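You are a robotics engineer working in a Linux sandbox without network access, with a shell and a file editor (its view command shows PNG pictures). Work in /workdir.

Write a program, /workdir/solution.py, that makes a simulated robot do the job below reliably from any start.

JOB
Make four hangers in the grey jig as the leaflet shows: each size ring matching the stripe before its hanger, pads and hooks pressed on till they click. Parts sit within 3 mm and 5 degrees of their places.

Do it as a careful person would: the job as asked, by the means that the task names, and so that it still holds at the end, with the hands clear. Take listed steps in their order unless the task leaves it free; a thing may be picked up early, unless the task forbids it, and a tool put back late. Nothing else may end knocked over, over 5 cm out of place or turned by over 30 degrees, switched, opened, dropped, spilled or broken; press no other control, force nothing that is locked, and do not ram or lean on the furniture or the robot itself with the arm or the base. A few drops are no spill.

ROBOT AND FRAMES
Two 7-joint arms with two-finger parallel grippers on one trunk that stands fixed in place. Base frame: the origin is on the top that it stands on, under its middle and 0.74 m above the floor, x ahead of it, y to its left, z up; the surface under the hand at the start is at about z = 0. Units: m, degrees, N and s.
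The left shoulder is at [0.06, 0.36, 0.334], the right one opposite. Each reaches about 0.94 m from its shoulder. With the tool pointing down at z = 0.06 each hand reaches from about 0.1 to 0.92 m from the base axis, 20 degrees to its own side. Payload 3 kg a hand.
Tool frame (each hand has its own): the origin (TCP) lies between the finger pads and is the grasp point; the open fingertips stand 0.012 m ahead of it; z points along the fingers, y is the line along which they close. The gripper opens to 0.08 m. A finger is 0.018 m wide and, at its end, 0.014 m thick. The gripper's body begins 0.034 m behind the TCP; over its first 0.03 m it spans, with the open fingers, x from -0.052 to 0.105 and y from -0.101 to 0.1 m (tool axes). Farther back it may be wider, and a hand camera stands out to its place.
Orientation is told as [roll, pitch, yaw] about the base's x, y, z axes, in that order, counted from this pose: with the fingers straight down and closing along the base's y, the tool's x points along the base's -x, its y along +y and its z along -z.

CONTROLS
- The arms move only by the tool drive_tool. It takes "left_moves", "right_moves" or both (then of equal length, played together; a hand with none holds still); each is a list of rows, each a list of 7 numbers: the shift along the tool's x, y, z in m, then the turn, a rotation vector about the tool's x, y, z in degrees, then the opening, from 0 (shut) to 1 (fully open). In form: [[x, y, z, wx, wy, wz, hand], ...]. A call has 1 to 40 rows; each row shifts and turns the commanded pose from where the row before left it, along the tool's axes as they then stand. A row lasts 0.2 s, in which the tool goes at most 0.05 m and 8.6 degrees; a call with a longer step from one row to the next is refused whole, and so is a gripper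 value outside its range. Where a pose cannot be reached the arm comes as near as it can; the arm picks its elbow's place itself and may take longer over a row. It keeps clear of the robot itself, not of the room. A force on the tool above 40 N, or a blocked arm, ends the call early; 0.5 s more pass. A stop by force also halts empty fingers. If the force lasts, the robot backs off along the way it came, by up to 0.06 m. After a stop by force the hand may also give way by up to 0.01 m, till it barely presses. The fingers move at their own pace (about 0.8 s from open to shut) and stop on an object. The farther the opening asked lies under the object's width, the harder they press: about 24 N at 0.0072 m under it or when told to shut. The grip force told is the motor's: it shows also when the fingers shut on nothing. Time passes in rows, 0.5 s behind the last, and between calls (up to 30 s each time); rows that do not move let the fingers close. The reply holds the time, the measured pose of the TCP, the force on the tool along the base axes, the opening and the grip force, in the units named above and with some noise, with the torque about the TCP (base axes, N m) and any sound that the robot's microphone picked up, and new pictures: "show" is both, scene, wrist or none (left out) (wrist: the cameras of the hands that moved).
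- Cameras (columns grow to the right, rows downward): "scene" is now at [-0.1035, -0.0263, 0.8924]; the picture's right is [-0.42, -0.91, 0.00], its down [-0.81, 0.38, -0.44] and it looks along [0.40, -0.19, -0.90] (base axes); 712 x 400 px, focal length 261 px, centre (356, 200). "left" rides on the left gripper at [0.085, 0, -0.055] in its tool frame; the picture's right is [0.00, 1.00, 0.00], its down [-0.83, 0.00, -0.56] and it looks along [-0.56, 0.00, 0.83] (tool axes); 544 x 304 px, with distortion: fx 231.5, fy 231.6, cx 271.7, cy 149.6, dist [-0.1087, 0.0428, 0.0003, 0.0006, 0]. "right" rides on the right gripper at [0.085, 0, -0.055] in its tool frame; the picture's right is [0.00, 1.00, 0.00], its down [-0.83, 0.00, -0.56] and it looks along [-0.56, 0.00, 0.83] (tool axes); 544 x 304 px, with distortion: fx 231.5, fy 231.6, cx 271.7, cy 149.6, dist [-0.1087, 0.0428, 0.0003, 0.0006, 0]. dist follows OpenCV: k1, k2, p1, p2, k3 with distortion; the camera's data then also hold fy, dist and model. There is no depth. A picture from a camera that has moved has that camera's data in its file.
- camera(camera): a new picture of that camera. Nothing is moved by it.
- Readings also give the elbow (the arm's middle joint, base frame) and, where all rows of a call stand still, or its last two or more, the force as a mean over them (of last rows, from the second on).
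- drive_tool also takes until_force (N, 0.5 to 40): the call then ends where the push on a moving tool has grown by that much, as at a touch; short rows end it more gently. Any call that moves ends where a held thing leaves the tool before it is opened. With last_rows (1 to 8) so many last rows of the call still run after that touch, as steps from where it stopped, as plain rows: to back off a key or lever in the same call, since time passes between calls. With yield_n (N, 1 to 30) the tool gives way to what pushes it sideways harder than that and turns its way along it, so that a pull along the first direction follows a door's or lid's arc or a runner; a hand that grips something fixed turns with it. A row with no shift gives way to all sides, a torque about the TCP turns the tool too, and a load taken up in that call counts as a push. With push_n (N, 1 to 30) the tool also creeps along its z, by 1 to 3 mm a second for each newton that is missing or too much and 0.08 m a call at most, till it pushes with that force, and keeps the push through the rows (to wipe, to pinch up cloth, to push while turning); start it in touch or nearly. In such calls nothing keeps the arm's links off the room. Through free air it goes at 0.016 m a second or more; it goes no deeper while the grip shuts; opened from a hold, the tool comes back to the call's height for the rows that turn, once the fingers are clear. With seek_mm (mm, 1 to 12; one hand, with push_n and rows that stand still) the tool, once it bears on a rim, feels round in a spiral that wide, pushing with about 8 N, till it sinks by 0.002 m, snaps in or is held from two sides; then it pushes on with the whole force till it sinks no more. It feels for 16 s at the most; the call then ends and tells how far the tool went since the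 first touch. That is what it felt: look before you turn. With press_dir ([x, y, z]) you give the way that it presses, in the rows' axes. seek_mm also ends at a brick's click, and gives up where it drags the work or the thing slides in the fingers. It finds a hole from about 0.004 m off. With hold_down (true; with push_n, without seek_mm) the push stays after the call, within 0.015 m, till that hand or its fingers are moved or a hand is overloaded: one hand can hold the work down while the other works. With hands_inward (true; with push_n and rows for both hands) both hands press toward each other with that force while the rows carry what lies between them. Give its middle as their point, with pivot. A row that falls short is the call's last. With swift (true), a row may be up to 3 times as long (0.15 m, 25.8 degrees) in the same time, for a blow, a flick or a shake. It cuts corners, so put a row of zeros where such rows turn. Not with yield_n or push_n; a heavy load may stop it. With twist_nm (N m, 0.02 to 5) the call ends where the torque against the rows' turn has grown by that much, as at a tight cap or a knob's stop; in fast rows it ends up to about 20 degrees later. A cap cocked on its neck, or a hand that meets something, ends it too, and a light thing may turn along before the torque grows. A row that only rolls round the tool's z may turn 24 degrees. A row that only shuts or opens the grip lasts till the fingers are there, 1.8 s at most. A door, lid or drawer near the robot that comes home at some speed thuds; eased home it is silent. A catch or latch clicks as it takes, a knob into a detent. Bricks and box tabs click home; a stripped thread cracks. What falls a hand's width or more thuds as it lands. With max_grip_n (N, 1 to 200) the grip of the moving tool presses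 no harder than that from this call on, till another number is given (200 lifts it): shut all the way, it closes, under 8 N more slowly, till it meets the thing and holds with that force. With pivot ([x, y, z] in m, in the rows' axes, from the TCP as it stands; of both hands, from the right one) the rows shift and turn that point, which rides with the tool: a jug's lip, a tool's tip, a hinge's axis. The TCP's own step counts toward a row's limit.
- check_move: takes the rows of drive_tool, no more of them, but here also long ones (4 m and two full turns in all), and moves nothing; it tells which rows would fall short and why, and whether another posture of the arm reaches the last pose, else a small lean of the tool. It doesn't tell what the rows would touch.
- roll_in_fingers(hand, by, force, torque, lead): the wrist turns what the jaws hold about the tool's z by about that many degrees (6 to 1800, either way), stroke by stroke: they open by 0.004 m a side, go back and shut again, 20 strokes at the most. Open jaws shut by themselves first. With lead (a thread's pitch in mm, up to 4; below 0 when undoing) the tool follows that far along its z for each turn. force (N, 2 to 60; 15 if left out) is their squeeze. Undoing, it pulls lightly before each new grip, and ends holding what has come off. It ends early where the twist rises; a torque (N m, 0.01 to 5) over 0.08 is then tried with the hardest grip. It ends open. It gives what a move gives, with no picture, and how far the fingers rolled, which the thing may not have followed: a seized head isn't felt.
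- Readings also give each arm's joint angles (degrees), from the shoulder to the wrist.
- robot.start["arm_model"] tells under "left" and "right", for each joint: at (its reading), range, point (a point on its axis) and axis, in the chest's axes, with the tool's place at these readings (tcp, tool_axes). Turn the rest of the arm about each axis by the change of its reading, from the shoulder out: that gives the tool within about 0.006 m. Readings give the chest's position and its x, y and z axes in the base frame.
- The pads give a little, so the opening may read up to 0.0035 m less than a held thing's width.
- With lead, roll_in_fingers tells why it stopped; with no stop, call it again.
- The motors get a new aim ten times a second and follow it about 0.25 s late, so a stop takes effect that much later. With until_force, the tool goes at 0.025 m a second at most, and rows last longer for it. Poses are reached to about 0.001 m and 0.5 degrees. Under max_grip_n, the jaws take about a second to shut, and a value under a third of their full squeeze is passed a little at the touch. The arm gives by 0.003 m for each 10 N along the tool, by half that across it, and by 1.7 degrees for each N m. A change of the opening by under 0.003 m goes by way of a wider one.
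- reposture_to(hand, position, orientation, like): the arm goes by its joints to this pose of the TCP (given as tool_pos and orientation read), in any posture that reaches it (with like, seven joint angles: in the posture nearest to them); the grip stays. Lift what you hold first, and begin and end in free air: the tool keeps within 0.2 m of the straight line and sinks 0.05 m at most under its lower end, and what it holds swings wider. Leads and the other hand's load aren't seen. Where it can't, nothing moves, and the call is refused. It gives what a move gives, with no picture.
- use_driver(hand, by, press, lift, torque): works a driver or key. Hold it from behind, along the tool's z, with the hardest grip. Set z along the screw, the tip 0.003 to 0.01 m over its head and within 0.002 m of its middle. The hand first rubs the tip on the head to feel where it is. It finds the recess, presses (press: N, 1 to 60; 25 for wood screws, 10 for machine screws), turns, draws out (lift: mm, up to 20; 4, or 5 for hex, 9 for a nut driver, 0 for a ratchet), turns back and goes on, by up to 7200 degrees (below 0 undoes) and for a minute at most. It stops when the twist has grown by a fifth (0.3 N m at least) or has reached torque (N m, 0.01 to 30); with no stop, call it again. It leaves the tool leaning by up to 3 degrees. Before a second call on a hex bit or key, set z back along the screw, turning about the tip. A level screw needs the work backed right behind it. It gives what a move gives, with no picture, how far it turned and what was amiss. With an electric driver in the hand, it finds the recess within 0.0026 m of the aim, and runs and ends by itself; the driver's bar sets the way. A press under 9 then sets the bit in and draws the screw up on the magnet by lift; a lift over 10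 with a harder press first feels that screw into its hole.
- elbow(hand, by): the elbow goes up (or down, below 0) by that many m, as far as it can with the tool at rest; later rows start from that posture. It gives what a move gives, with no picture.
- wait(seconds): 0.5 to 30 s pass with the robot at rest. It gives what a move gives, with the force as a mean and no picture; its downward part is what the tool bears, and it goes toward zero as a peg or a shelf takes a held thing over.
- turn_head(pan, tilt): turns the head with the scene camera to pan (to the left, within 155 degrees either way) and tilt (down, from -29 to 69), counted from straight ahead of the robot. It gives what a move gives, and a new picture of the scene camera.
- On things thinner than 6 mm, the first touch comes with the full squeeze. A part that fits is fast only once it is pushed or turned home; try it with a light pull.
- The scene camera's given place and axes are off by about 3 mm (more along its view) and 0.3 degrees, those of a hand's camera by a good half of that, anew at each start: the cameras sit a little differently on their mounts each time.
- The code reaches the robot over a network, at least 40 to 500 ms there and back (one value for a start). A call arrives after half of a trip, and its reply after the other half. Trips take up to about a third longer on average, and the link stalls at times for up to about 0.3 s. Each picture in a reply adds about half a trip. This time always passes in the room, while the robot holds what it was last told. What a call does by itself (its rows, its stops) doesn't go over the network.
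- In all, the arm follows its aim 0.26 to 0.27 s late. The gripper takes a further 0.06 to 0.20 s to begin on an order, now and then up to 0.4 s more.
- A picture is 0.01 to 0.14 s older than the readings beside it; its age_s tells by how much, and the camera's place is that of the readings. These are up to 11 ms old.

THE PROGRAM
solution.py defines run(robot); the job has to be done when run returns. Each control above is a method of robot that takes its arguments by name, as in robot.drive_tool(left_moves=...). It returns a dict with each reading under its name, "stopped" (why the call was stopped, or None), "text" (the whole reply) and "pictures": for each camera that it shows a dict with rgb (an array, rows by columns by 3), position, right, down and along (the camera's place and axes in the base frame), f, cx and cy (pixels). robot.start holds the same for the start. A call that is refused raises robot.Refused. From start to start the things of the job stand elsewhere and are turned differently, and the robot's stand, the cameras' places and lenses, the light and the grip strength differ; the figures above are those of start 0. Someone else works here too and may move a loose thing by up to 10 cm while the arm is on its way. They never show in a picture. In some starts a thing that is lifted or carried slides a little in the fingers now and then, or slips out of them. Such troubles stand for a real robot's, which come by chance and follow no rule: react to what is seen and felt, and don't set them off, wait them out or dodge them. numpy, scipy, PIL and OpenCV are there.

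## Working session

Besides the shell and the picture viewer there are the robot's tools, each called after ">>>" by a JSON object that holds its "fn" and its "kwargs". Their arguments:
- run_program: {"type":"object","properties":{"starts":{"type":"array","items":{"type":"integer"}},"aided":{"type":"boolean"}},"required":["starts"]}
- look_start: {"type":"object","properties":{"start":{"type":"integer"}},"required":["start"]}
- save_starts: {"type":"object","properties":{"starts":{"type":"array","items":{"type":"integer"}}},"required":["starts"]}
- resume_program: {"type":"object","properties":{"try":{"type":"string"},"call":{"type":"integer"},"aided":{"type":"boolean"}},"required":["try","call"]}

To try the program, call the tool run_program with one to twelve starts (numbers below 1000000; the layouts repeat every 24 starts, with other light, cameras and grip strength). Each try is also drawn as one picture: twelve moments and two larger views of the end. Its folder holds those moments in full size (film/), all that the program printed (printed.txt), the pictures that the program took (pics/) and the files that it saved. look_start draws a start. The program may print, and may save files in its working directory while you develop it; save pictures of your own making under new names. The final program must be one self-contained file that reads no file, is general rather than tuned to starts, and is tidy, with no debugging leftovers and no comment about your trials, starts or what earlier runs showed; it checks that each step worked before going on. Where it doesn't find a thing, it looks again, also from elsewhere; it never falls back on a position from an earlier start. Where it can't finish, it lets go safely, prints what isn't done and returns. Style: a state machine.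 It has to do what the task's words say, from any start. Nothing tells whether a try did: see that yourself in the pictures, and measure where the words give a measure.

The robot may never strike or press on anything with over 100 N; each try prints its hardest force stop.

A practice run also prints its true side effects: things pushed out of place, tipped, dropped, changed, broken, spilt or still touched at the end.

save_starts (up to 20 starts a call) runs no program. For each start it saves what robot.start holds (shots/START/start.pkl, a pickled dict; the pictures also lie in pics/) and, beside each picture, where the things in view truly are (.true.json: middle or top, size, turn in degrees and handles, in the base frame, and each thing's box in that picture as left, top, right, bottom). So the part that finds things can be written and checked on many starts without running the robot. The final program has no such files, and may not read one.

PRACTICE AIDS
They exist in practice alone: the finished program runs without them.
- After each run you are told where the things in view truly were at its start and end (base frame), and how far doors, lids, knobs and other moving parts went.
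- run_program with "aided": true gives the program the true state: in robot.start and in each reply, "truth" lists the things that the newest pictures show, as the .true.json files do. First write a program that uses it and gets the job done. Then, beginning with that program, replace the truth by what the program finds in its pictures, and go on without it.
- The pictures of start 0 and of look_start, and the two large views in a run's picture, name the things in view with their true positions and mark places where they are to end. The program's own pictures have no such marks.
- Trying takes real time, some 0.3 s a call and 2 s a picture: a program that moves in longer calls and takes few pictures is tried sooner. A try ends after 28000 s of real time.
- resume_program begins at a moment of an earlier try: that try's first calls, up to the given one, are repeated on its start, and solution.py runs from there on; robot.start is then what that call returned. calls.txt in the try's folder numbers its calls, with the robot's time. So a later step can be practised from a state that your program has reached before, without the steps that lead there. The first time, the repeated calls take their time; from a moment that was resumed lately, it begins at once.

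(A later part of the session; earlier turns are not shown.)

```bash
cd /workdir && cat src/i_parts.py src/g_fit.py
```

```text
# --------------------------------------------------------------------------------------------- finding the parts

PERHAPS, SURE = 0.28, 0.45
RING_TINTS = {"yellow": (55, 0.35, 9), "red": (0, 0.35, 12), "green": (122, 0.2, 30), "blue": (-140, 0.3, 25)}

# The point by which a part shows on a map of the table, and its turns about x and y when it rests level or leans.
ANCHORS = {"body": (0, 0, 0.035), "pad": (0, 0, 0.009), "ring": (0, 0, 0.006), "hook": (0, 0, 0.011)}
REST_TILTS = {"body": (0, 90, -90), "pad": (0, 0, 0, 90, -90, 180), "ring": (0, 180), "hook": (0, 96, -96)}
RESTS = {kind: [(tilt, 0) for tilt in tilts] for kind, tilts in REST_TILTS.items()}
LEANS = {"body": [(tilt, 0) for tilt in (20, 50, 80, 100, -20, -50, -80, -100)],
         "pad": [(0, 0), (0, 20), (22, 0), (45, 0), (0, 90)],
         "ring": [(20, 0), (35, 0), (60, 0), (90, 0)],
         "hook": [(side * tilt, 0) for side in (-1, 1) for tilt in (103, 87, 75, 62, 48, 33)]}


def looks(view, kind, colour=""):
    """Two images for a kind of part: how much (0 to 1) each pixel has its tint, and a cue that falls across its outline."""
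    if (kind, colour) not in view.memory:
        chroma = view.chroma
        strength, light = norm(chroma), np.log(view.smooth + 8).mean(2)
        if kind == "ring":
            tint = tinted(chroma, *RING_TINTS[colour])
            along, across = np.moveaxis(chroma @ turn(Z, RING_TINTS[colour][0])[:2, :2], -1, 0)
            cue = 0.3 * tint + 0.5 * np.maximum(along - abs(across), -0.4) - 0.3 * light
        elif kind == "body":
            tint = ramp(strength, 0.25, 0.12) * ramp(light - np.percentile(light, 80), -0.3, 0)
            cue = light - np.maximum(strength, 0.05)
        else:
            shade = cv2.morphologyEx(light, cv2.MORPH_BLACKHAT, np.ones((45, 45), np.uint8))
            bluish = tinted(chroma, -140, 0.06, 35) * ramp(strength, 0.3, 0.22) * (kind == "pad")
            tint = np.maximum(bluish, ramp(shade, 0.3, 0.9) * ramp(strength, 0.45, 0.25) * (0.6 if kind == "pad" else 1))
            cue = 0.4 * bluish - 0.8 * np.maximum(chroma @ (0.77, 0.64), 0) - light
        view.memory[kind, colour] = [np.where(view.free, image, np.nan).astype(np.float32) for image in (tint, cue)]
    return view.memory[kind, colour]


@lru_cache(maxsize=None)
def outlines(kind, count=40):
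    """For directions all round a part, evenly spaced points of its outline with their outward normals."""
    shape = SHAPES[kind]
    heights, angles = np.linspace(-0.995, 0.995, 200), np.arange(200) * np.pi * (3 - np.sqrt(5))
    radii = np.sqrt(1 - heights ** 2)
    directions = np.column_stack([radii * np.cos(angles), radii * np.sin(angles), heights])
    tables = []
    for direction in directions:
        rim = (shape.face_a @ direction > 0) != (shape.face_b @ direction > 0)
        across = np.cross(shape.tangent[rim], direction)
        normals = unit(across) * np.sign((across * (shape.face_a + shape.face_b)[rim]).sum(1))[:, None]
        outside = np.isinf(shape.entry(10 * direction, shape.edge[rim] + 0.5 * MM * normals)[0])
        run = np.cumsum(norm(across) * shape.length[rim] * outside)
        chosen = np.searchsorted(run, (np.arange(count) + 0.5) / count * run[-1])
        tables.append((shape.edge[rim][chosen], normals[chosen]))
    return directions, np.array(tables, np.float32)


def outline_scores(kind, colour, frames, views, gap):
    """For many poses near one place, how clearly the cue falls across the part's outline in each view."""
    directions, tables = outlines(kind)
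    middle = (frames[:, :3, :3] @ SHAPES[kind].middle + frames[:, :3, 3]).mean(0)
    scores = []
    for view in views:
        table = tables[(unit(view.eye - middle) @ frames[:, :3, :3] @ directions.T).argmax(1)]
        reach = np.float32(max(gap, 1.2 * norm(view.eye - middle) / view.focus[0]))
        points = np.concatenate([table[:, 0] - reach * table[:, 1], table[:, 0] + reach * table[:, 1]], axis=1)
        seen = (inverse(view.frame) @ frames).astype(np.float32)
        pixels = view.pixels(*np.moveaxis(seen[:, :3, :3] @ points.transpose(0, 2, 1) + seen[:, :3, 3:], 1, 0))
        inner, outer = np.split(sample(looks(view, kind, colour)[1], pixels), 2, axis=1)
        falls = np.nan_to_num((inner - outer) / (abs(inner - outer) + 0.12))
        scores.append(np.maximum(falls, -0.3 * falls if kind == "pad" else -1).mean(1))
    return np.array(scores)


def scatter(frames, pivot, shift, turn_deg, random):
    """Shifts and turns frames at random about a point of their own."""
    moved = frames.copy()
    turns = Rotation.from_rotvec(random.normal(size=(len(frames), 3)) * np.radians(turn_deg)).as_matrix()
    moved[:, :3, :3] = turns @ frames[:, :3, :3]
    moved[:, :3, 3] += (frames - moved)[:, :3, :3] @ pivot + random.normal(size=(len(frames), 3)) * shift
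    return moved


def likely_poses(kind, colour, place, views, floors, level):
    """A random search, from coarse to fine, for the poses near a place whose outline fits the pictures best."""
    random, shape = np.random.default_rng(0), SHAPES[kind]
    count = {"body": 6000, "pad": 700, "ring": 300, "hook": 2500}[kind]
    angles = np.column_stack([random.choice((RESTS if level else LEANS)[kind], count), random.uniform(0, 360, count)])
    frames = np.tile(np.eye(4), (count, 1, 1))
    frames[:, :3, :3] = Rotation.from_euler("xyz", angles, degrees=True).as_matrix()
    frames[:, :3, 3] = place - frames[:, :3, :3] @ ANCHORS[kind]
    frames[:, 2, 3] = random.choice(floors, count) - (frames[:, 2, :3] @ shape.corners.T).min(1)
    shifts, turns = (X + Y, Z) if level else (X + Y + Z,) * 2
    frames = scatter(frames, shape.middle, (0.012 if kind == "body" else 0.004) * shifts * (1, 1, 0.4), 0, random)
    scores = outline_scores(kind, colour, frames, views, 0.005 if kind == "body" else 0.0028).mean(0)
    for keep, size in ((24, 2.5), (16, 2), (14, 1.5), (12, 1.1), (10, 0.8), (8, 0.5)):
        parents = frames[np.argsort(-scores)[:keep]]
        brood = scatter(np.repeat(parents, 25, 0), shape.middle, 0.7 * size * MM * shifts,
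                        np.degrees(size * MM / min(shape.radius, 0.05)) * turns, random)
        brood[::25] = parents
        scores = outline_scores(kind, colour, brood, views, size * MM).mean(0).reshape(keep, 25)
        frames, scores = brood.reshape(keep, 25, 4, 4)[np.arange(keep), scores.argmax(1)], scores.max(1)
        if scores.max() < 0.22:
            return []
    return list(frames[np.argsort(-scores)[:2 if level else 6]])


def certainty(part, views, screens):
    """How well (0 to 1) the pictures show such a part at its pose: its tint, and its edges in all directions."""
    found, weakest, tinged, total = 0.0, 0.0, 0.0, 20.0
    for view in views:
        edges = visible_edges(view, part, screens)
        if len(edges.points):
            tint, cue = looks(view, part.kind, part.colour)
            offsets, clear = find_edges(view, edges, 2)
            inner, outer = (edges.pixels + side * edges.normals for side in (-1.5, 1.5))
            mask = view.outline([part])
            on_outline = sample(mask, outer + edges.normals / 2) == 0
            falls = ramp(np.nan_to_num(sample(cue, inner) - sample(cue, outer)), -0.04, 0.1)
            lengths = edges.lengths * np.where(on_outline, 1, 0.7)
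            borne_out = lengths * clear * np.exp(-(offsets / 1.6) ** 2) * np.where(on_outline, 0.5 + 0.5 * falls, 1)
            across = (edges.normals @ lathe([(1 / MM, 0)], 16)[:8, :2].T) ** 4
            found += borne_out.sum()
            weakest += lengths.sum() * (borne_out @ across / (lengths @ across + 1)).min()
            tinged += lengths.sum() * np.nan_to_num(tint[mask > 0]).mean()
            total += lengths.sum()
    return float(np.sqrt(found * weakest) / total * ramp(tinged / total, -0.05, 0.12))


def ribbing(pad, views):
    """How strongly the pictures show ribs on the face that is taken for a pad's top; None if none sees that face."""
    face = to_world(pad.frame, box(np.arange(-18, 18, 0.5), range(-6, 7), (17.5,)))
    strengths = []
    for view in views:
        if angle_between(view.eye - pad.middle, pad.frame[:3, 2]) < 72 and view.shows(face).all():
            ribs = np.log(sample(view.rgb, view.project(face)).reshape(6, 2 * RIB_PITCH, -1).mean(2) + 8)
            waves = np.fft.rfft(ribs - np.linspace(0, 1, 2 * RIB_PITCH) * np.gradient(ribs.mean(1))[:, None])[:, 1:3]
            strengths.append(norm(np.median(np.hstack([waves.real, waves.imag]), 0)) / (2 * RIB_PITCH))
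    return max(strengths, default=None)


def best_views(place, views, screens, count=4):
    """The nearest views, from different sides, that show a place."""
    marks = place + 0.01 * np.vstack([X, -X, Y, -Y, Z, 0 * Z])
    merits = {view: view.shows(marks, screens).mean() ** 2 / norm(view.eye - place) for view in views}
    chosen = []
    while len(chosen) < count and merits and max(merits.values()) > 0.8:
        best = max(merits, key=merits.get)
        chosen.append(best)
        merits = {view: merit * (0.6 + 0.4 * ramp(angle_between(view.eye - place, best.eye - place), 0, 30))
                  for view, merit in merits.items() if view is not best}
    return chosen


def right_way_up(pad, views, screens):
    """A pad's outline is much the same on each of its four long faces; its channel and its ribs tell them apart."""
    def merit(guess):
        ribs = ribbing(guess, views)
        return (certainty(guess, views, screens) + 0.04 * (guess.tilt < 45)
                + (0 if ribs is None else np.interp(ribs, (0.003, 0.014, 0.03), (-0.04, 0.1, 0.2))))

    middle = pose(pad.shape.middle)
    return max((replace(pad, frame=pad.frame @ middle @ pose(axes=turn(X, roll)) @ inverse(middle))
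                for roll in (0, 90, 180, 270)), key=merit)


def settled(part, world):
    """The part as it comes to rest when it is let go just above a level place."""
    up = max((part.frame[:3, :3] @ turn(X, tilt)[2] for tilt in REST_TILTS[part.kind]), key=lambda up: up[2])
    tipping = pose(part.middle, turn(unit(np.cross(up, Z)), angle_between(up, Z))) @ pose(-part.middle)
    part = replace(part, frame=tipping @ part.frame)
    return replace(part, frame=shifted(part.frame, (world.floor(part.middle[None])[0] - part.bottom) * Z))


def judge(part, views, world, level):
    """Fits a guess to the pictures and rates it. It has to rest on something, and likelier does so level."""
    screens = world.screens(part.middle)
    fit(part, views, screens, reaches=(3, 2, 1.5, 1), **(ON_THE_LEVEL if level else {}))
    if not level:
        rest = settled(part, world)
        points, moved = (to_world(thing.frame, part.shape.points) for thing in (rest, part))
        feet = points[points[:, 2] < rest.bottom + 2 * MM]
        if (norm(points - moved).max() < 0.0045 and norm(spin_of(inverse(rest.frame) @ part.frame)) < 0.14
                and np.mean(abs(world.floor(feet) - rest.bottom) < MM) > 0.9):
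            return judge(rest, views, world, level=True)
    gap = min(part.gap(thing) for thing in world.near(part.middle, 0.2))
    part.certainty = certainty(part, views, screens) * float(ramp(abs(gap), 0.012, 0.002)) * (1 if level else 0.92)
    if not level:
        part.frame = shifted(part.frame, np.clip(-min(map(part.gap, world.supports)), 0, 0.003) * Z)
    return part


def identify(kind, colour, place, views, world):
    """The parts of a kind that fit the pictures best near a place."""
    views = best_views(place, views, world.screens(place))
    floors = world.floor(place + 0.012 * np.array([X, Y, -X, -Y]))
    parts = []
    for level in (True, False):
        if len(views) > 1 and not any(part.certainty > 0.72 for part in parts):
            parts += [judge(Thing(kind, SHAPES[kind], frame, colour=colour), views, world, level)
                      for frame in likely_poses(kind, colour, place, views[:3], floors, level)]
    return parts


def spots(kinds, views, world, low, high):
    """Places in a part of the table where two views agree that something has a part's tint, the clearest first."""
    grids = np.array([to_world(world.jig.frame, ground_grid(low, high, z)) for z in (0.008, 0.014, 0.02, 0.027)])
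    votes = {kind: [] for kind in kinds}
    for grid in grids:
        pixels = [view.project(grid) for view in views]
        for view, seen_at in zip(views, pixels):
            behind = view.eye + (grid - view.eye) * view.eye[2] / (view.eye[2] - grid[0, 0, 2])
            seen_at[world.overhang(behind, far_side=False) > -0.004] = -1
        for kind in kinds:
            maps = np.array([sample(looks(view, *kind)[0] + 1, seen_at) - 1 for view, seen_at in zip(views, pixels)])
            seen = maps >= 0
            maps[~seen] = 0
            agreed = np.sqrt(np.sort(maps, axis=0)[-2] * maps.sum(0) / np.maximum(seen.sum(0), 1))
            votes[kind].append(cv2.GaussianBlur(agreed, (0, 0), 1.6) - cv2.GaussianBlur(agreed, (0, 0), 6))
    found = []
    for kind, levels in votes.items():
        vote, level = np.max(levels, 0), np.argmax(levels, 0)
        peaks = np.nonzero((vote == cv2.dilate(vote, np.ones((7, 7), np.uint8))) & (vote > 0.16))
        found += [(vote[i, j], kind, grids[level[i, j], i, j]) for i, j in zip(*peaks)]
    return [(kind, place) for _, kind, place in sorted(found, key=lambda spot: -spot[0])
            if min(mount.distance(place) for mount in world.mounts) > -0.005]


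def admit(guesses, views, world, enough=PERHAPS):
    """Adds the surest guesses to the world, as far as the kit has such parts."""
    for guess in sorted(guesses, key=lambda part: -part.certainty):
        least = SURE if guess.kind != "body" and world.jig.distance(guess.middle) < 0.012 else enough
        if (guess.certainty > least and world.missing(guess.name) and world.overhang(guess.middle) < 0
                and not any(guess.overlaps(part) for part in world.parts)):
            if guess.kind == "pad":
                screens = world.screens(guess.middle)
                guess = right_way_up(guess, best_views(guess.middle, views, screens, 6), screens)
            world.parts.append(guess)


def update_parts(world, views, around=None, reach=0.12):
    """Replaces what is known of the loose parts, on the whole table or round a place, by what the views show."""
    low, high = TABLE_SPAN
    expected = [part for part in world.parts if not part.fitted]
    if around is None:
        expected += [Thing("body", SHAPES["body"], board.frame @ slot)
                     for board in world.boards if board.kind == "rack" for slot in RACK_SLOTS]
    else:
        middle = to_local(world.jig.frame, around)[:2]
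        low, high = np.maximum(low, middle - reach), np.minimum(high, middle + reach)
        expected = [part for part in expected if norm(part.middle - around) < reach]
    sights = {part: best_views(part.top, views, world.screens(part.middle, part)) for part in expected}
    in_sight = [part for part in expected if len(sights[part]) > 1]
    guesses = []
    for part in in_sight:
        others = world.without(*(known for known in world.parts if known.overlaps(part)))
        guesses += [judge(replace(part), sights[part], others, level) for level in {part.tilt < 0.1, False}]
    world.parts = [part for part in world.parts if part not in in_sight]
    admit([guess for guess in guesses if guess.kind == "body"], views, world, 0.22)
    for name, place in spots([name for name in KIT if world.missing(name)], views, world, low, high):
        if not any(part.distance(place) < 0.002 for part in world.parts + [g for g in guesses if g.certainty > 0.62]):
            guesses += identify(*name, place, views, world)
    admit(guesses, views, world)


# ------------------------------------------------------------------------------------ fitting shapes to pictures

@dataclass
class Edges:
    """Points on a thing's visible edges: in its own frame, and in a picture with their outward normals.

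    Lower edges melt into the thing's shadow, so their lengths count for less.
    """
    points: np.ndarray
    pixels: np.ndarray
    normals: np.ndarray
    lengths: np.ndarray
    outer: np.ndarray


def visible_edges(view, thing, screens=(), creases=True):
    shape = thing.shape
    to_eye = unit(to_local(thing.frame, view.eye) - shape.edge)
    front_a, front_b = (shape.face_a * to_eye).sum(1) > 0, (shape.face_b * to_eye).sum(1) > 0
    outer = front_a != front_b
    sharp = (shape.face_a * shape.face_b).sum(1) < 0.65
    chosen = np.flatnonzero(outer | (front_a & sharp & creases))
    places = to_world(thing.frame, shape.edge[chosen])
    outward = unit(shape.face_a + shape.face_b)[chosen] @ thing.frame[:3, :3].T
    pixels = view.project(places)
    along = view.project(places + MM * shape.tangent[chosen] @ thing.frame[:3, :3].T) - pixels
    normals = unit(along[:, ::-1] * (1, -1))
    normals *= np.where(((view.project(places + MM * outward) - pixels) * normals).sum(1) < 0, -1, 1)[:, None]
    shown = view.shows(places + 0.3 * MM * outward, [thing, *screens])
    lengths = norm(along) * shape.length[chosen] / MM * np.where(outward[:, 2] < -0.5, 0.35, 1)
    return Edges(shape.edge[chosen][shown], pixels[shown], normals[shown], lengths[shown], outer[chosen][shown])


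def find_edges(view, edges, reach):
    """For each edge point, how far out along its normal the picture's edge lies (px) and how clear that is (0 to 1)."""
    offsets = np.arange(-reach - 1, reach + 1.1, 0.5)
    lines = edges.pixels[:, None] + offsets[:, None] * edges.normals[:, None]
    sideways = edges.normals[:, None, ::-1] * (1, -1)
    left, middle, right = (sample(view.smooth, lines + side * sideways) for side in (-1, 0, 1))
    profile = (left + middle + right) / 3
    step = norm(profile[:, 2:] - profile[:, :-2]) + 1e-6
    slant = norm(right - left)[:, 1:-1] / 2 / step
    contrast = step / (norm(profile[:, 1:-1]) + 40)
    clear = contrast ** 2 / (contrast ** 2 + 0.02 ** 2) / (1 + (slant / 0.45) ** 4)
    before, here, after = step[:, :-2], step[:, 1:-1], step[:, 2:]
    peaks = np.where((here >= before) & (here > after), clear[:, 1:-1], 0)
    merit = peaks * contrast[:, 1:-1] ** 0.3 * np.exp(-(offsets[2:-2] / reach) ** 2)
    best = (np.arange(len(merit)), merit.argmax(1))
    between = (after - before)[best] / np.maximum(2 * (2 * here - before - after)[best], 1e-6)
    return offsets[2:-2][best[1]] + 0.5 * np.clip(between, -0.5, 0.5), peaks[best]


def fit(thing, views, screens=(), reaches=(6, 4, 3, 2, 1.5), shift_mm=10, turn_deg=20, axes=np.eye(3), creases=True):
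    """Moves a thing till its edges lie on the pictures'.

    Edges are sought within each reach (mm) in turn. Shift and turn say how far the thing may be off, by the given axes.
    """
    start, start_middle = thing.frame, thing.middle
    scaled = np.kron(np.eye(2), axes) / np.r_[np.ones(3) * shift_mm * MM, np.radians(np.ones(3) * turn_deg)]
    stiffness = scaled @ scaled.T
    for reach_mm in reaches:
        slopes, errors, weights, scales = [np.zeros((0, 6))], [], [], []
        for view in views:
            edges = visible_edges(view, thing, screens, creases)
            if len(edges.points) > 3:
                reach = np.clip(round(reach_mm * MM * view.focus[0] / norm(thing.middle - view.eye)), 2, 14)
                offsets, clear = find_edges(view, edges, reach)
                places = to_world(thing.frame, edges.points)
                moved = view.project(places[:, None] + 1e-4 * np.eye(3)) - edges.pixels[:, None]
                slope = np.einsum("nij,nj->ni", moved, edges.normals) / 1e-4
                slopes.append(np.hstack([slope, np.cross(places - thing.middle, slope)]))
                errors.extend(offsets)
                weights.extend(clear * edges.lengths * np.where(edges.outer, 0.3, 0.2))
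                scales.extend([reach / 3] * len(offsets))
        slopes = np.vstack(slopes)
        drift = np.r_[thing.middle - start_middle, spin_of(thing.frame[:3, :3] @ start[:3, :3].T)]
        change = np.zeros(6)
        for width in (4, 2, 1, 1):
            misfit = (errors - slopes @ change) / np.multiply(scales, width)
            weighted = slopes.T * (weights / (1 + misfit ** 2) ** 2)
            change = np.linalg.solve(weighted @ slopes + stiffness, weighted @ errors - stiffness @ drift)
        thing.frame = pose(thing.middle + change[:3], spin(change[3:])) @ shifted(thing.frame, -thing.middle)


def edge_support(thing, views, screens=(), creases=False):
    """The share of a thing's visible edges that the pictures bear out."""
    found, total = 0.0, 10.0
    for view in views:
        edges = visible_edges(view, thing, screens, creases)
        if len(edges.points):
            offsets, clear = find_edges(view, edges, 2)
            found += edges.lengths @ (clear * np.exp(-(offsets / 1.2) ** 2))
            total += edges.lengths.sum()
    return found / total
```

```bash
cd /workdir && cat src/e_view.py src/h_station.py; cat dev/ed.py dev/rec.py dev/main.py dev/off.py dev/lg.py
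```

```text
# ---------------------------------------------------------------------------------------------------- pictures

OPPONENTS = np.array([(1, 0), (-0.5, 0.866), (-0.5, -0.866)], np.float32)
HUES = {"yellow": 50, "red": 0, "green": 132, "blue": -143}


@dataclass
class Lens:
    """What is learnt about one camera: how it really sits on its mount, its colour cast and how vivid it is."""
    offset: np.ndarray = field(default_factory=pose)
    cast: np.ndarray = field(default_factory=lambda: np.zeros(2, np.float32))
    vividness: float = 1.0


class View:
    """A picture with its camera's pose and with the robot's own parts that stand before it."""

    def __init__(self, picture, lens, blockers=()):
        axes = Rotation.from_matrix(np.column_stack([picture[k] for k in ("right", "down", "along")])).as_matrix()
        self.told = pose(picture["position"], axes)
        self.lens, self.blockers = lens, list(blockers)
        self.focus = float(picture["f"]), float(picture.get("fy", picture["f"]))
        self.centre = float(picture["cx"]), float(picture["cy"])
        self.distortion = [float(value) for value in picture.get("dist", np.zeros(5))]
        self.rgb = np.asarray(picture["rgb"], np.float32)
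        self.smooth = cv2.GaussianBlur(self.rgb, (0, 0), 0.7)
        self.memory = {}

    @property
    def frame(self):
        return self.told @ self.lens.offset

    @property
    def eye(self):
        return self.frame[:3, 3]

    def project(self, points):
        return self.pixels(*np.moveaxis(to_local(self.frame, points), -1, 0))

    def pixels(self, right, down, along):
        along = np.maximum(along, 1e-3)
        x, y = np.clip(right / along, -4, 4), np.clip(down / along, -4, 4)
        k1, k2, p1, p2, k3 = self.distortion
        r2 = x * x + y * y
        stretch = 1 + r2 * (k1 + r2 * (k2 + r2 * k3)) + 2 * (p2 * x + p1 * y)
        return np.stack([(x * stretch + p2 * r2) * self.focus[0] + self.centre[0],
                         (y * stretch + p1 * r2) * self.focus[1] + self.centre[1]], axis=-1)

    def outline(self, things):
        """A mask of the pixels that the things cover."""
        mask = np.zeros(self.rgb.shape[:2], np.uint8)
        for thing in things:
            for piece in thing.shape.pieces:
                corners = to_world(thing.frame, piece)
                if to_local(self.frame, corners)[:, 2].max() > 0.02:
                    pixels = np.round(self.project(corners) * 16).astype(np.int32)
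                    cv2.fillConvexPoly(mask, cv2.convexHull(pixels), 1, shift=4)
        return mask

    @cached_property
    def free(self):
        free = 1 - cv2.dilate(self.outline(self.blockers), np.ones((7, 7), np.uint8))
        return np.pad(free[3:-3, 3:-3], 3)

    def shows(self, points, things=()):
        """Which points lie in the picture and are hidden neither by the robot nor by one of the things."""
        shown = sample(self.free, self.project(points)) > 0
        eye, middle = self.eye, points.mean(0)
        line, spread = np.linspace(eye, middle, 16), norm(points - middle).max() + norm(middle - eye) / 30
        for thing in things:
            if thing.distance(line).min() < spread:
                shown &= ~thing.hides(eye, points + 1.5 * MM * unit(eye - points))
        return shown

    @property
    def chroma(self):
        """Two colour coordinates for each pixel (toward red, toward yellow) that do not depend on the shading."""
        return (np.log(self.smooth + 8) @ OPPONENTS - self.lens.cast) / self.lens.vividness


def sample(image, pixels):
    flat = np.asarray(pixels, np.float32).reshape(-1, 2)
    width = min(len(flat), 1024) + 1
    rows = np.concatenate([flat, np.zeros((width - len(flat) % width, 2), np.float32)]).reshape(-1, width, 2)
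    values = cv2.remap(image, rows, None, cv2.INTER_LINEAR).reshape((-1,) + image.shape[2:])
    return values[:len(flat)].reshape(np.shape(pixels)[:-1] + image.shape[2:])


def tinted(chroma, hue, least, spread=16):
    """How surely (0 to 1) a chroma has a hue and is at least that strong."""
    off = (np.degrees(np.arctan2(chroma[..., 1], chroma[..., 0])) - hue + 180) % 360 - 180
    return ramp(norm(chroma), 0.7 * least, 1.3 * least) * ramp(abs(off), 1.4 * spread, 0.6 * spread)


def ramp(values, none, full):
    return np.clip((values - none) / (full - none), 0, 1).astype(np.float32)


# ------------------------------------------------------------------------------------------- finding the station

CELL = 0.003
ON_THE_LEVEL = {"shift_mm": (10, 10, 0.01), "turn_deg": (0.001, 0.001, 10)}


def ground_grid(low, high, height):
    xs, ys = np.arange(low[0], high[0], CELL), np.arange(low[1], high[1], CELL)
    return np.stack(np.meshgrid(xs, ys, height, indexing="ij"), axis=-1)[:, :, 0]


def mean_on(grid, views, images):
    """The mean of the pictures' values on a grid of points."""
    total, count = 0, 1e-3
    for view, image in zip(views, images):
        pixels = view.project(grid)
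        free = sample(view.free, pixels).astype(np.float32)
        total, count = total + free * sample(image, pixels), count + free
    return total / count


def rectangle_mean(image, size, yaw, offset=0.0):
    """For each cell of a ground grid, the mean over a turned rectangle that lies offset along its own x."""
    half = int((norm(size) / 2 + abs(offset)) / CELL) + 1
    cells = (np.indices((2 * half + 1,) * 2).transpose(1, 2, 0) - half) * CELL
    kernel = (abs(cells @ turn(Z, yaw)[:2, :2] - (offset, 0)) <= np.divide(size, 2)).all(-1)
    return cv2.filter2D(image, -1, (kernel / kernel.sum()).astype(np.float32), borderType=cv2.BORDER_CONSTANT)


def find_jig(views):
    """The jig's frame and its stripes' colours from near to far, or None."""
    grid = ground_grid((0.1, -0.6), (0.65, 0.6), STRIPE_Z)
    tints = [mean_on(grid, views, [tinted(view.chroma, hue, 0.22, 25) for view in views]) for hue in HUES.values()]
    best, found = 0.5, None
    for yaw in range(-15, 16, 3):
        stripes = np.array([[rectangle_mean(tint, (0.012, 0.1), yaw, x) - rectangle_mean(tint, (0.05, 0.1), yaw, x)
                             for tint in tints] for x in STRIPE_X]) / 0.7
        score = stripes.max(1).mean(0)
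        i, j = np.unravel_index(score.argmax(), score.shape)
        colours = [list(HUES)[k] for k in stripes[:, :, i, j].argmax(1)]
        if score[i, j] > best and len(set(colours)) == 4:
            best, found = score[i, j], (pose(grid[i, j] * (1, 1, 0), turn(Z, yaw)), colours)
    return found


def calibrate(frame, views):
    """Fits the jig's frame and the hand cameras' places on their mounts to the stripes. Returns the frame."""
    lenses = list({id(view.lens): view.lens for view in views}.values())
    stripes = Thing("stripes", STRIPES, frame)
    fit(stripes, views, creases=False, **ON_THE_LEVEL)
    frame = stripes.frame
    spreads = np.r_[0.01, 0.01, 0.05, np.tile(np.repeat([0.002, 0.004], 3), len(lenses))]

    def misfit(unknowns, matches):
        values = unknowns * spreads
        stripes.frame = frame @ pose((values[0], values[1], 0), spin(Z * values[2]))
        for lens, offset in zip(lenses, values[3:].reshape(-1, 6)):
            lens.offset = pose(offset[:3], spin(offset[3:]))
        return np.concatenate([0.3 * unknowns] + [
            clear * (((view.project(to_world(stripes.frame, edges.points)) - edges.pixels) * edges.normals).sum(1) - out)
            for view, edges, (out, clear) in matches])

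    solution = np.zeros(len(spreads))
    for reach in (5, 4, 3, 2):
        seen = [(view, visible_edges(view, stripes, creases=False)) for view in views]
        found = [(view, edges, find_edges(view, edges, reach)) for view, edges in seen if len(edges.points)]
        solution = least_squares(misfit, solution, args=(found,), loss="soft_l1", f_scale=0.3).x
        misfit(solution, found)
    return stripes.frame if edge_support(stripes, views) > 0.6 else None


def balance_colours(frame, views):
    """Sets a camera's cast by the grey table before the jig, and its vividness by the stripes."""
    def median_chroma(local):
        points = to_world(frame, local.reshape(-1, 3))
        return np.median(np.vstack([sample(view.chroma, view.project(points))[view.shows(points)] for view in views]), 0)

    lens = views[0].lens
    lens.cast = lens.cast + lens.vividness * median_chroma(ground_grid((-0.19, -0.2), (-0.13, 0.2), 0))
    lens.vividness *= float(np.mean([norm(median_chroma(ground_grid((x - 0.003, -0.04), (x + 0.004, 0.04), STRIPE_Z)))
                                     for x in STRIPE_X]))


def find_boards(jig, views):
    """The bodies' rack, left of the jig, and the board of the hooks and pads, right of it."""
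    local = ground_grid(*TABLE_SPAN, BOARD_TOP)
    wood = mean_on(to_world(jig, local), views, [tinted(view.chroma, 38, 0.3, 20) for view in views])
    boards = []
    for kind, shape, side in (("rack", RACK, 1), ("board", BOARD, -1)):
        plate, plates = Shape(shape.pieces[:1], 8), []
        for yaw in range(-15, 16, 3):
            scores = rectangle_mean(wood * (side * local[..., 1] > 0), 2 * shape.half[:2], yaw)
            best = np.unravel_index(scores.argmax(), scores.shape)
            plates.append((scores[best], Thing(kind, plate, jig @ pose(local[best] * (1, 1, 0), turn(Z, yaw)))))
        plates = [thing for score, thing in sorted(plates, key=lambda pair: -pair[0])[:5] if score > 0.3]
        for thing in plates:
            fit(thing, views, reaches=(14, 10, 8, 6, 4, 3), creases=False, **ON_THE_LEVEL)
        if plates:
            boards.append(Thing(kind, shape, max(plates, key=lambda thing: edge_support(thing, views)).frame, 0.001))
    return boards


def sub(p,a,b):
    import glob
    p=glob.glob('/workdir/src/'+p+'*')[0] if len(p)==1 else '/workdir/'+p
    s=open(p).read(); assert s.count(a)==1,(p,s.count(a),a); open(p,'w').write(s.replace(a,b))
def block(p,a,b,new):
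    """replaces from a up to (not including) b"""
    import glob
    p=glob.glob('/workdir/src/'+p+'*')[0] if len(p)==1 else '/workdir/'+p
    s=open(p).read(); i=s.index(a); k=s.index(b,i) if b else len(s); old=s[i:k]; open(p,'w').write(s[:i]+new+s[k:]); return old


import pickle, time as _time
class Rec:
    """dev only: records pictures with readings"""
    def __init__(s,robot):
        s._r=robot; s.start=robot.start; s.Refused=robot.Refused; s.n=0; s.last=robot.start; s.t0=_time.time(); s.c0=_time.process_time()
        if 'arm_model' not in s.start:
            s.start=dict(robot.wait(seconds=.5)); s.start['pictures']={}
            rng=[[-164,164],[-99,99],[-164,164],[6,174],[-164,164],[-33,179],[-209,119]]
            s.start['arm_model']={h:{'point':[[.06,y,0]],'range':rng} for h,y in(('left',.36),('right',-.36))}
        s.log=open('log.txt','w')
    def __getattr__(s,name):
        f=getattr(s._r,name)
        def call(**k):
            s.n+=1
            try: r=f(**k)
            except s.Refused as e:
                print(s.n,name,'REFUSED',e,file=s.log,flush=True); raise
            if 'left_width' in r: s.last={a:b for a,b in r.items() if a not in('pictures','truth','text')}
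            for c,p in (r.get('pictures') or {}).items():
                d={a:b for a,b in p.items() if a!='rgb'}; d['png']=cv2.imencode('.png',np.asarray(p['rgb']))[1]; d['truth']=r.get('truth'); d['read']=s.last; d['cam']=c
                pickle.dump(d,open(f'p{s.n:04d}.pkl','wb'))
            h=k.get('hand') or k.get('camera') or ('left' if 'left_moves' in k else 'right')
            ex={a:b for a,b in r.items() if not a.startswith(('left_','right_','chest','head ','time','text','stopped','pictures','truth','stops','every')) and 'allow' not in a}
            o={a:b for a,b in k.items() if a not in('left_moves','right_moves','hand','position','orientation','like','camera','press_dir')}
            print(s.n,name[:5],h[0],o or '',*[r.get(a,'') for a in('time_s',h+'_tool_pos',h+'_orientation',h+'_wrist_force',h+'_width')],(r.get('stopped') or '')[:110],ex or '',np.round(r[h+'_joint angles']).astype(int).tolist() if name=='reposture_to' else '',file=s.log,flush=True)
            s.reply=r
            if r.get('pictures'): s.truth=r.get('truth')
            return r
        return call
    def note(s,*a): print('#',*a,file=s.log,flush=True)


# ---- dev only
import io, traceback, base64, zlib
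np.set_printoptions(precision=4,suppress=True,linewidth=200)
def _named(): 
    G=globals(); d={k:v for k,v in G.items() if isinstance(v,Shape)}; d.update(SHAPES); d.update({k:v for k,v in G.items() if isinstance(v,type) and k in('Thing','Seat','Grasp','Approach','World','Arm','Kinematics','Lens','Job','Shape','Transfer')}); return d
def freeze(job):
    ids={id(v):k for k,v in _named().items()}; ids[id(job.robot)]='robot'
    class P(pickle.Pickler):
        def persistent_id(s,o): return 'view' if isinstance(o,View) else ids.get(id(o))
    b=io.BytesIO(); P(b).dump(job); return zlib.compress(b.getvalue())
def thaw(data,robot):
    N=_named(); N['robot']=robot; N['view']=None
    class U(pickle.Unpickler):
        def persistent_load(s,k): return N[k]
    return U(io.BytesIO(zlib.decompress(data))).load()
def _truth(robot,part):
    T=[t for t in getattr(robot,'truth',None) or [] if t['name'].endswith(part.kind)]
    if not T: return ''
    t=min(T,key=lambda t:norm(part.middle-t['centre'])); return f"TRUE d{((t['centre']-part.middle)*1000).round(1)} yaw{t['yaw']:.0f} tilt{t['tilt']}"
def _desc(p): return f"{p.colour}{p.kind}{p.middle.round(3)} yaw{heading(p.frame[:,0]):.0f} tilt{p.tilt:.0f} c{p.certainty:.2f}" if p else ''
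STATES='find_station survey search choose inspect plan pick carry insert set_down release verify recover final_check finish check_hold'.split()
def _wrap(name):
    f=getattr(Job,name)
    def g(self,*a,**k):
        r=self.robot
        if not hasattr(r,'note'): return f(self,*a,**k)
        r.states.append((r.n,name,freeze(self))); c=_time.process_time()
        try: out=f(self,*a,**k)
        except Trouble as e:
            r.note('TROUBLE',name,e,_desc(self.part),self.part and _truth(r,self.part)); print(f'[{r.n}]',end=' '); raise
        ex=''
        if name=='plan' and out.__name__=='pick':
            ex=f"{self.arm.side} w{self.grasp.width*1000:.0f} open{self.picking.opening*1000:.0f} rough{self.grasp.rough} lean{[round(angle_between(x.frames[0][:3,2],-Z)) for x in(self.picking,self.placing)]} -> {self.placing.seat.label if self.placing.seat else 'STAGE'} {self.goal[:3,3].round(3)}"
            if not self.placing.seat: print(f'[{r.n}] stage {self.part.kind} t{self.part.tilt:.0f}',end=' ')
        if name in('survey','search'): ex=f"missing {[k for k in KIT if self.world.missing(k)]}"
        r.note(name,'>',getattr(out,'__name__',out),f'cpu{_time.process_time()-c:.1f}',_desc(self.part),_truth(r,self.part) if self.part and name in('inspect','check_hold','release','verify') else '',ex)
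        if name=='choose': pickle.dump(r.states,open('states.pkl','wb'))
        return out
    g.__name__=name; setattr(Job,name,g)
for _n in STATES:
    if hasattr(Job,_n): _wrap(_n)
RESUME=None
def run(robot):
    cv2.setNumThreads(1)
    robot=Rec(robot); robot.states=[]
    try:
        if RESUME:
            job=thaw(base64.b64decode(RESUME[1]),robot); robot.n=RESUME[2]+1
            for a in job.arms: a.read(robot.start)
            job.run(getattr(job,RESUME[0]))
        else:
            job=Job(robot); job.run(job.find_station)
    except Exception: print(traceback.format_exc()[-900:])
    pickle.dump(robot.states,open('states.pkl','wb'))
    print('calls',robot.n,'real',round(_time.time()-robot.t0),'cpu',round(_time.process_time()-robot.c0))
MOST_SETBACKS=25
_print=print
def print(*a,**k):
    if a and isinstance(a[0],str) and a[0].startswith('Setback in '): return _print(a[0][11:].replace('the ','')[:60],end=' ')
    if a and isinstance(a[0],str) and a[0].startswith('Not done'): return _print(a[0].replace(' of hanger ',''))
    _print(*a,**k)
from full import *
import glob,os,sys,time,re
np.set_printoptions(precision=3,suppress=True,linewidth=190)
cv2.setNumThreads(1)
class Fake:
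    class Refused(Exception): pass
    def __init__(s): s.swings=[]
    def reposture_to(s,hand,position,orientation,like):
        a=s.arms[hand]; s.swings.append((a,a.joints.copy(),np.array(like),a.other.joints.copy()))
        return {'stopped':None,hand+'_tool_pos':position,hand+'_orientation':orientation,hand+'_joint angles':like,hand+'_width':a.width,hand+'_wrist_force':[0,0,0]}
def states(run): return pickle.load(open(f'/workdir/runs/{run}/states.pkl','rb'))
def job_of(data):
    r=Fake(); j=thaw(data,r); r.arms={a.side:a for a in j.arms}; return j
def job_at(run,n,name=None):
    k,nm,d=[s for s in states(run) if s[0]<=n and (name is None or s[1]==name)][-1]; j=job_of(d); j.n=k; return j
def log(run): return open(f'/workdir/runs/{run}/log.txt').read().split('\n')
def view_at(run,n,job):
    d=pickle.load(open(f'/workdir/runs/{run}/p{n:04d}.pkl','rb')); d['rgb']=cv2.imdecode(d['png'],1); c=d['cam']
    v=View(d,job.robot.arms[c].lens if c!='scene' else Lens()); v.d=d; v.side=c; v.n=n
    if c!='scene': v.tool=v.told@inverse(CAMERA_MOUNT); v.blockers.append(hand_at(v.tool,d['read'][c+'_width'],False))
    return v
def pics(run): return [int(f[-8:-4]) for f in sorted(glob.glob(f'/workdir/runs/{run}/p[0-9]*.pkl'))]
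def true_of(v,kind,p,within=.03):
    T=[t for t in v.d['truth'] or [] if t['name'].endswith(kind) and norm(p-t['centre'])<within]
    return min(T,key=lambda t:norm(p-t['centre'])) if T else None
def crop(v,p,things=(),size=.11,px=240,text='',screens=()):
    c=v.project(np.array(p,float)); r=size/2*v.focus[0]/max(to_local(v.frame,p)[2],.03); s=px/(2*r)
    im=cv2.warpAffine(v.rgb[:,:,::-1],np.array([[s,0,px/2-s*c[0]],[0,s,px/2-s*c[1]]]),(px,px),flags=cv2.INTER_CUBIC)
    im=(255*(np.clip(im,0,255)/max(np.percentile(im,99),1)).clip(0,1)**.7).astype(np.uint8).copy()
    for t in things:
        e=visible_edges(v,t,[k for k in screens if k is not t])
        for q,o in zip((e.pixels-c)*s+px/2,e.outer):
            if 0<=q[0]<px-1 and 0<=q[1]<px-1: im[int(q[1]+.5),int(q[0]+.5)]=(0,255,0) if o else (255,0,255)
    cv2.putText(im,text,(2,11),0,.38,(0,255,255)); return im
def sheet(ims,cols,out='/workdir/v/a.png'):
    ims=list(ims)
    while len(ims)%cols: ims.append(ims[0]*0)
    cv2.imwrite(out,np.vstack([np.hstack(ims[i:i+cols]) for i in range(0,len(ims),cols)]))
def runs(prefix): return sorted((os.path.basename(r) for r in glob.glob(f'/workdir/runs/{prefix}_*')),key=lambda r:int(r.split('start')[1]))
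import sys,re
run,a,b=sys.argv[1],int(sys.argv[2]),int(sys.argv[3]); mode=sys.argv[4] if len(sys.argv)>4 else 'all'; n=0
for l in open(f'/workdir/runs/{run}/log.txt'):
    if l[0].isdigit(): n=int(l.split()[0])
    if not a<=n<=b or 'camer' in l or 'REFUSED' in l or l.startswith(('# choose','# pick >','# carry >','# recover','# set_down','# insert >')): continue
    if mode=='#' and (l[0]!='#' or 'check_hold' in l): continue
    if mode=='d' and ' repos ' in l: continue
    l=re.sub(r'cpu[\d.]+ |\{.until_force.: \d\}|the force on the tool |stopped in row |\(\w+ hand\): ','',l.strip()); l=re.sub(r' +',' ',l).replace(', ',',')
    print((f'{n}' if l[0]=='#' else '')+l[:150])
```

```bash
cd /workdir && cat dev/e10.py dev/b1.py dev/b2.py dev/t17.py dev/t18.py; ls; ls runs* 2>/dev/null | head -5; free -m; df -h . | tail -1
```

```text
def run(robot):
    np.set_printoptions(precision=1,suppress=True,linewidth=200)
    robot=Rec(robot); job=Job(robot); job.find_station(); job.survey(); w=job.world
    def goto(P,pitch,ahead,z,op,skip=()):
        best=(np.inf,)
        for a in job.arms:
            for yaw in range(0,360,15):
                R=tool_axes(yaw,pitch); f=unit(R[:,2]*(1,1,0)) if pitch else X; T=pose(P*(1,1,0)-ahead*MM*f+z*MM*Z,R)
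                if min(hand_at(shifted(T,-k*f),op).gap(t) for t in w.near(P,.25,w.table,*skip)+w.keep_outs for k in(0,.03))<.004: continue
                c,q=a.way_out([T,shifted(T,.1*Z)],a.joints)
                if c<best[0]: best=(c,a,q,T,f)
        if len(best)<2: print('no way',pitch); return
        c,a,q,T,f=best; a.other.park(); a.travel(q); a.set_fingers(op); a.feel([shifted(T,.004*Z)],3); a.look(); a.feel([T],2,.001); return a,T,f
    def true(a,P):
        a.look(); t=min((t for t in robot.truth if t['name'].endswith('ring')),key=lambda t:norm(P-t['centre']),default=None); return (np.array(t['centre']),t['tilt']) if t else (P+1,0)
    ring=min((p for p in w.parts if p.kind=='ring'),key=lambda p:norm(p.middle-(.144,.146,0))); spot=np.array((.33,.36,0))
    if int(robot.start['pictures']['scene']['rgb'].sum())%2>=0:
      for pitch in(0,25,45,52,60,68,-25,-33,-40,-50):
        low=-hand_at(pose(axes=tool_axes(0,pitch)),.03).bottom/MM; r=goto(spot,pitch,0,low+3,.03)
        if not r: continue
        a,T,f=r; a.feel([shifted(T,-.012*Z)],1.5,.0003); F=robot.wait(seconds=1)[a.side+'_wrist_force'][2]; a.look()
        print('touch',pitch,a.side[0],round(hand_at(a.tool,.03).bottom/MM,1),round(hand_at(a.tool,.03,False).bottom/MM,1),F,end=' | '); a.glide([shifted(T,.1*Z)])
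    P=ring.middle; r=goto(P,0,0,15,.04,[ring]); a,T,f=r; a.set_fingers(0); a.glide([shifted(T,.1*Z)]); T=pose(spot+.015*Z,T[:3,:3]); a.glide([shifted(T,.15*Z)]); a.feel([T],2); a.set_fingers(.04); a.glide([shifted(T,.1*Z)]); w.parts.remove(ring); P=true(a,spot)[0]
    for pitch,ahead,z in((52,7,22.3),(52,4,22.3),(57,7,20.5),(-31,12,17.5),(-31,14,17.5),(52,7,20)):
        r=goto(P,pitch,ahead,z,.038)
        if not r: continue
        a,T,f=r; a.look(); act=((P-a.tool[:3,3])@f/MM,a.tool[2,3]/MM); a.opening=0; a.stay(max_grip_n=6); w0=a.width; a.glide([shifted(T,.02*Z)],.005); w1=a.width
        if w1>.005: a.feel([T],2,.002)
        a.opening=.038; a.stay(max_grip_n=200); a.glide([shifted(T,.1*Z)]); Q,t=true(a,P); print('\ngrip',pitch,np.array(act),w0,w1,(Q-P)@f/MM,t,end=''); P=Q
    for off,push in((4,2),(7,2),(9,1)):
        r=goto(P,55,4.7+off,14.3+12+3,0)
        if not r: continue
        a,T,f=r; a.feel([shifted(T,-.006*Z)],1.2,.0003); z=a.tool[2,3]; a.drive(a.rows([shifted(a.tool,-.02*f)],.002),push_n=push,press_dir=(-Z@T[:3,:3]).tolist())
        a.glide([shifted(a.tool,.1*Z)]); Q,t=true(a,P); print('\ndrag',off,z,(Q-P)@f/MM,norm(Q-P)/MM,t,end=''); P=Q
from off import *
import collections
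C=collections.Counter()
for run in runs(sys.argv[1]):
    L=log(run)
    for i,l in enumerate(L):
        if 'REFUSED' in l: C[l.split('REFUSED')[1][:150]]+=1
        if 'TROUBLE' in l and 'no free path' in l and 'search' not in l and 'inspect' not in l:
            k=i-1; s=''
            while not L[k].startswith('#'): s=('R' if 'REFUSED' in L[k] else L[k].split()[2] if 'repos' in L[k] else '.')+s; k-=1
            print(run[9:],L[i-1].split()[0],s,end=' | ')
print(C)
from off import *
def met(a,q):
    B=a.kinematics.balls(q)[0]; O=a.other.kinematics.balls(PARKED)[0]; w=a.world
    return np.array([ball_gap(B[UPPER_BALLS],B[OUTER_BALLS]),ball_gap(B[FOREARM_BALLS],B[HAND_BALLS]),ball_gap(B,O),(w.mounts[0].distance(B[:,:3])-B[:,3]).min()])*1e3
if __name__=='__main__':
  for run in runs(sys.argv[1]):
    L=log(run)
    for i,l in enumerate(L):
        if 'TROUBLE' in l and 'no free path' in l and 'search' not in l and 'inspect' not in l and 'REFUSED' in L[i-1]:
            n=int(L[i-1].split()[0]); st=l.split()[2]; j=job_at(run,n-1,st); q=(j.picking if st=='pick' else j.placing).posture
            print(run[9:],n,q.round().astype(int),j.arm.kinematics.tool(q)[:3,3].round(2),met(j.arm,q).round().astype(int))
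from data import *
from mock import *
import sys
from multiprocessing import Pool
def work(run):
    out=[]; n=int(run.split('start')[1]); f=f'/tmp/w{run}.pkl'
    w,sv,cl=scene(run); t0=time.time()
    if os.path.exists(f) and 'new' not in sys.argv: w.parts=[Thing(k,SHAPES[k],fr,colour=c) for k,c,fr in pickle.load(open(f,'rb'))]
    else:
        update_parts(w,sv); out.append(f"survey {time.time()-t0:.0f}s missing {[k for k in KIT if w.missing(k)]}")
        for p,vs in cl.items(): update_parts(w,vs+sv,np.array(p),.04)
        pickle.dump([(p.kind,p.colour,p.frame) for p in w.parts],open(f,'wb'))
    robot,_,arms=setup(n)
    for a in arms: a.world=w; a.joints=PARKED.copy(); robot.q[a.side]=PARKED.copy()
    B=[Seat('',('body',''),w.jig.frame@s) for s in JIG_SLOTS][::-1]
    S=B+[Seat('',('pad',''),s,b) for b in B for s in PAD_SEATS]+[Seat('',('ring',c),RING_SEAT,b) for b,c in zip(B[::-1],HUES)]+[Seat('',('hook',''),HOOK_SEAT,b) for b in B]
    for kind in SHAPES:
        todo=sorted([p for p in w.parts if p.kind==kind],key=lambda p:-round(min(p.tilt,180-p.tilt)/40)); tries=0
        while todo and tries<(12 if kind=='pad' else 7):
            p=todo.pop(0); tries+=1; t0=time.time(); A=sorted(arms,key=lambda a:abs(norm((p.middle-a.kinematics.shoulder)[:2])-.4))
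            seats=[s for s in S if not s.part and s.name==p.name]; plan=plan_transfer(A,w,p,lambda g:seat_goals(p,g,seats))
            if not plan: sp=w.free_spots(p); plan=plan_transfer(A,w,p,lambda g:spot_goals(p,g,sp))
            dt=time.time()-t0; d=f"{kind}{p.middle.round(2)[:2]}t{p.tilt:.0f}"
            if not plan: out.append(f"NONE {d} {dt:.0f}s"); continue
            a,g,pi,pl=plan
            try:
                a.other.park(); a.travel(pi.posture); a.held,a.hold=p,g.hold; a.travel(pl.posture)
            except Trouble as e: out.append(f'{str(e)[4:]} {a.side} {a.joints.round()} {a.other.joints.round()} {(pl if a.held else pi).posture.round()}'); a.other.joints=robot.q[a.other.side]=PARKED.copy(); a.joints=robot.q[a.side]=pl.posture
            a.held=None; p.frame=pl.frames[0]@g.hold
            lean=[angle_between(x.frames[0][:3,2],-Z) for x in(pi,pl)]
            if not pl.seat or max(lean)>30 or dt>3: out.append(f"{d} {a.side[0]} w{g.width*1000:.0f}+{(pi.opening-g.width)*500:.0f}{'R'*g.rough} {lean[0]:.0f}/{lean[1]:.0f} {'' if pl.seat else f'stage{p.tilt:.0f}'} {dt:.0f}s")
            if pl.seat: pl.seat.part=p; p.frame=pl.seat.frame
            else:
                if p.tilt<35: p.frame=pose(p.middle*(1,1,0)+w.floor(p.middle[None])*Z,turn(Z,heading(p.frame[:,0])))
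                elif kind=='hook':
                    R=turn(Z,heading(p.frame[:,2])+90)@turn(X,96); p.frame=pose(p.frame[:3,3],R); p.frame[2,3]+=w.floor(p.middle[None])[0]-p.bottom
                todo.insert(0,p)
    return f"{n}: "+' | '.join(out)
if __name__=='__main__':
    cv2.setNumThreads(1); R=[r for r in RUNS if len(sys.argv)<3 or r.split('start')[1] in sys.argv]
    for o in Pool(2).imap(work,R): print(o,flush=True)
from data import *
from mock import *
def ws(run):
    n=int(run.split('start')[1]); w,sv,cl=scene(run); w.parts=[Thing(k,SHAPES[k],fr,colour=c) for k,c,fr in pickle.load(open(f'/tmp/w{run}.pkl','rb'))]
    robot,_,arms=setup(n)
    for a in arms: a.world=w; a.joints=PARKED.copy(); robot.q[a.side]=PARKED.copy()
    return w,arms,sv,cl
if __name__=='__main__':
    for run in RUNS:
        P=pickle.load(open(f'/tmp/w{run}.pkl','rb')); print(run,[sum(k==kk for kk,_,_ in P) for k in SHAPES],[round(angle_between(f[:3,2],Z)) for k,c,f in sorted(P,key=lambda p:p[0])])
    w,arms,sv,cl=ws(RUNS[0]); p=w.parts[0]; G=grasps(p); print(p.kind,len(G)); g=G[0]; print(g)
    h=hand_at(g.tool,g.width+.005); print([(t.kind,round(h.gap(t),4)) for t in w.near(p.middle,.2)])
build.sh
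dev
mk.sh
mont.py
pics
runs
shots
solution.py
src
start0
t2.py
tools_truth.py
v
002_start1
004_start0
005_start5
006_start5
007_start5
               total        used        free      shared  buff/cache   available
Mem:            3984         341        3676          13         182        3643
Swap:              0           0           0
/dev/vda        252G  3.0G   79G   4% /
```

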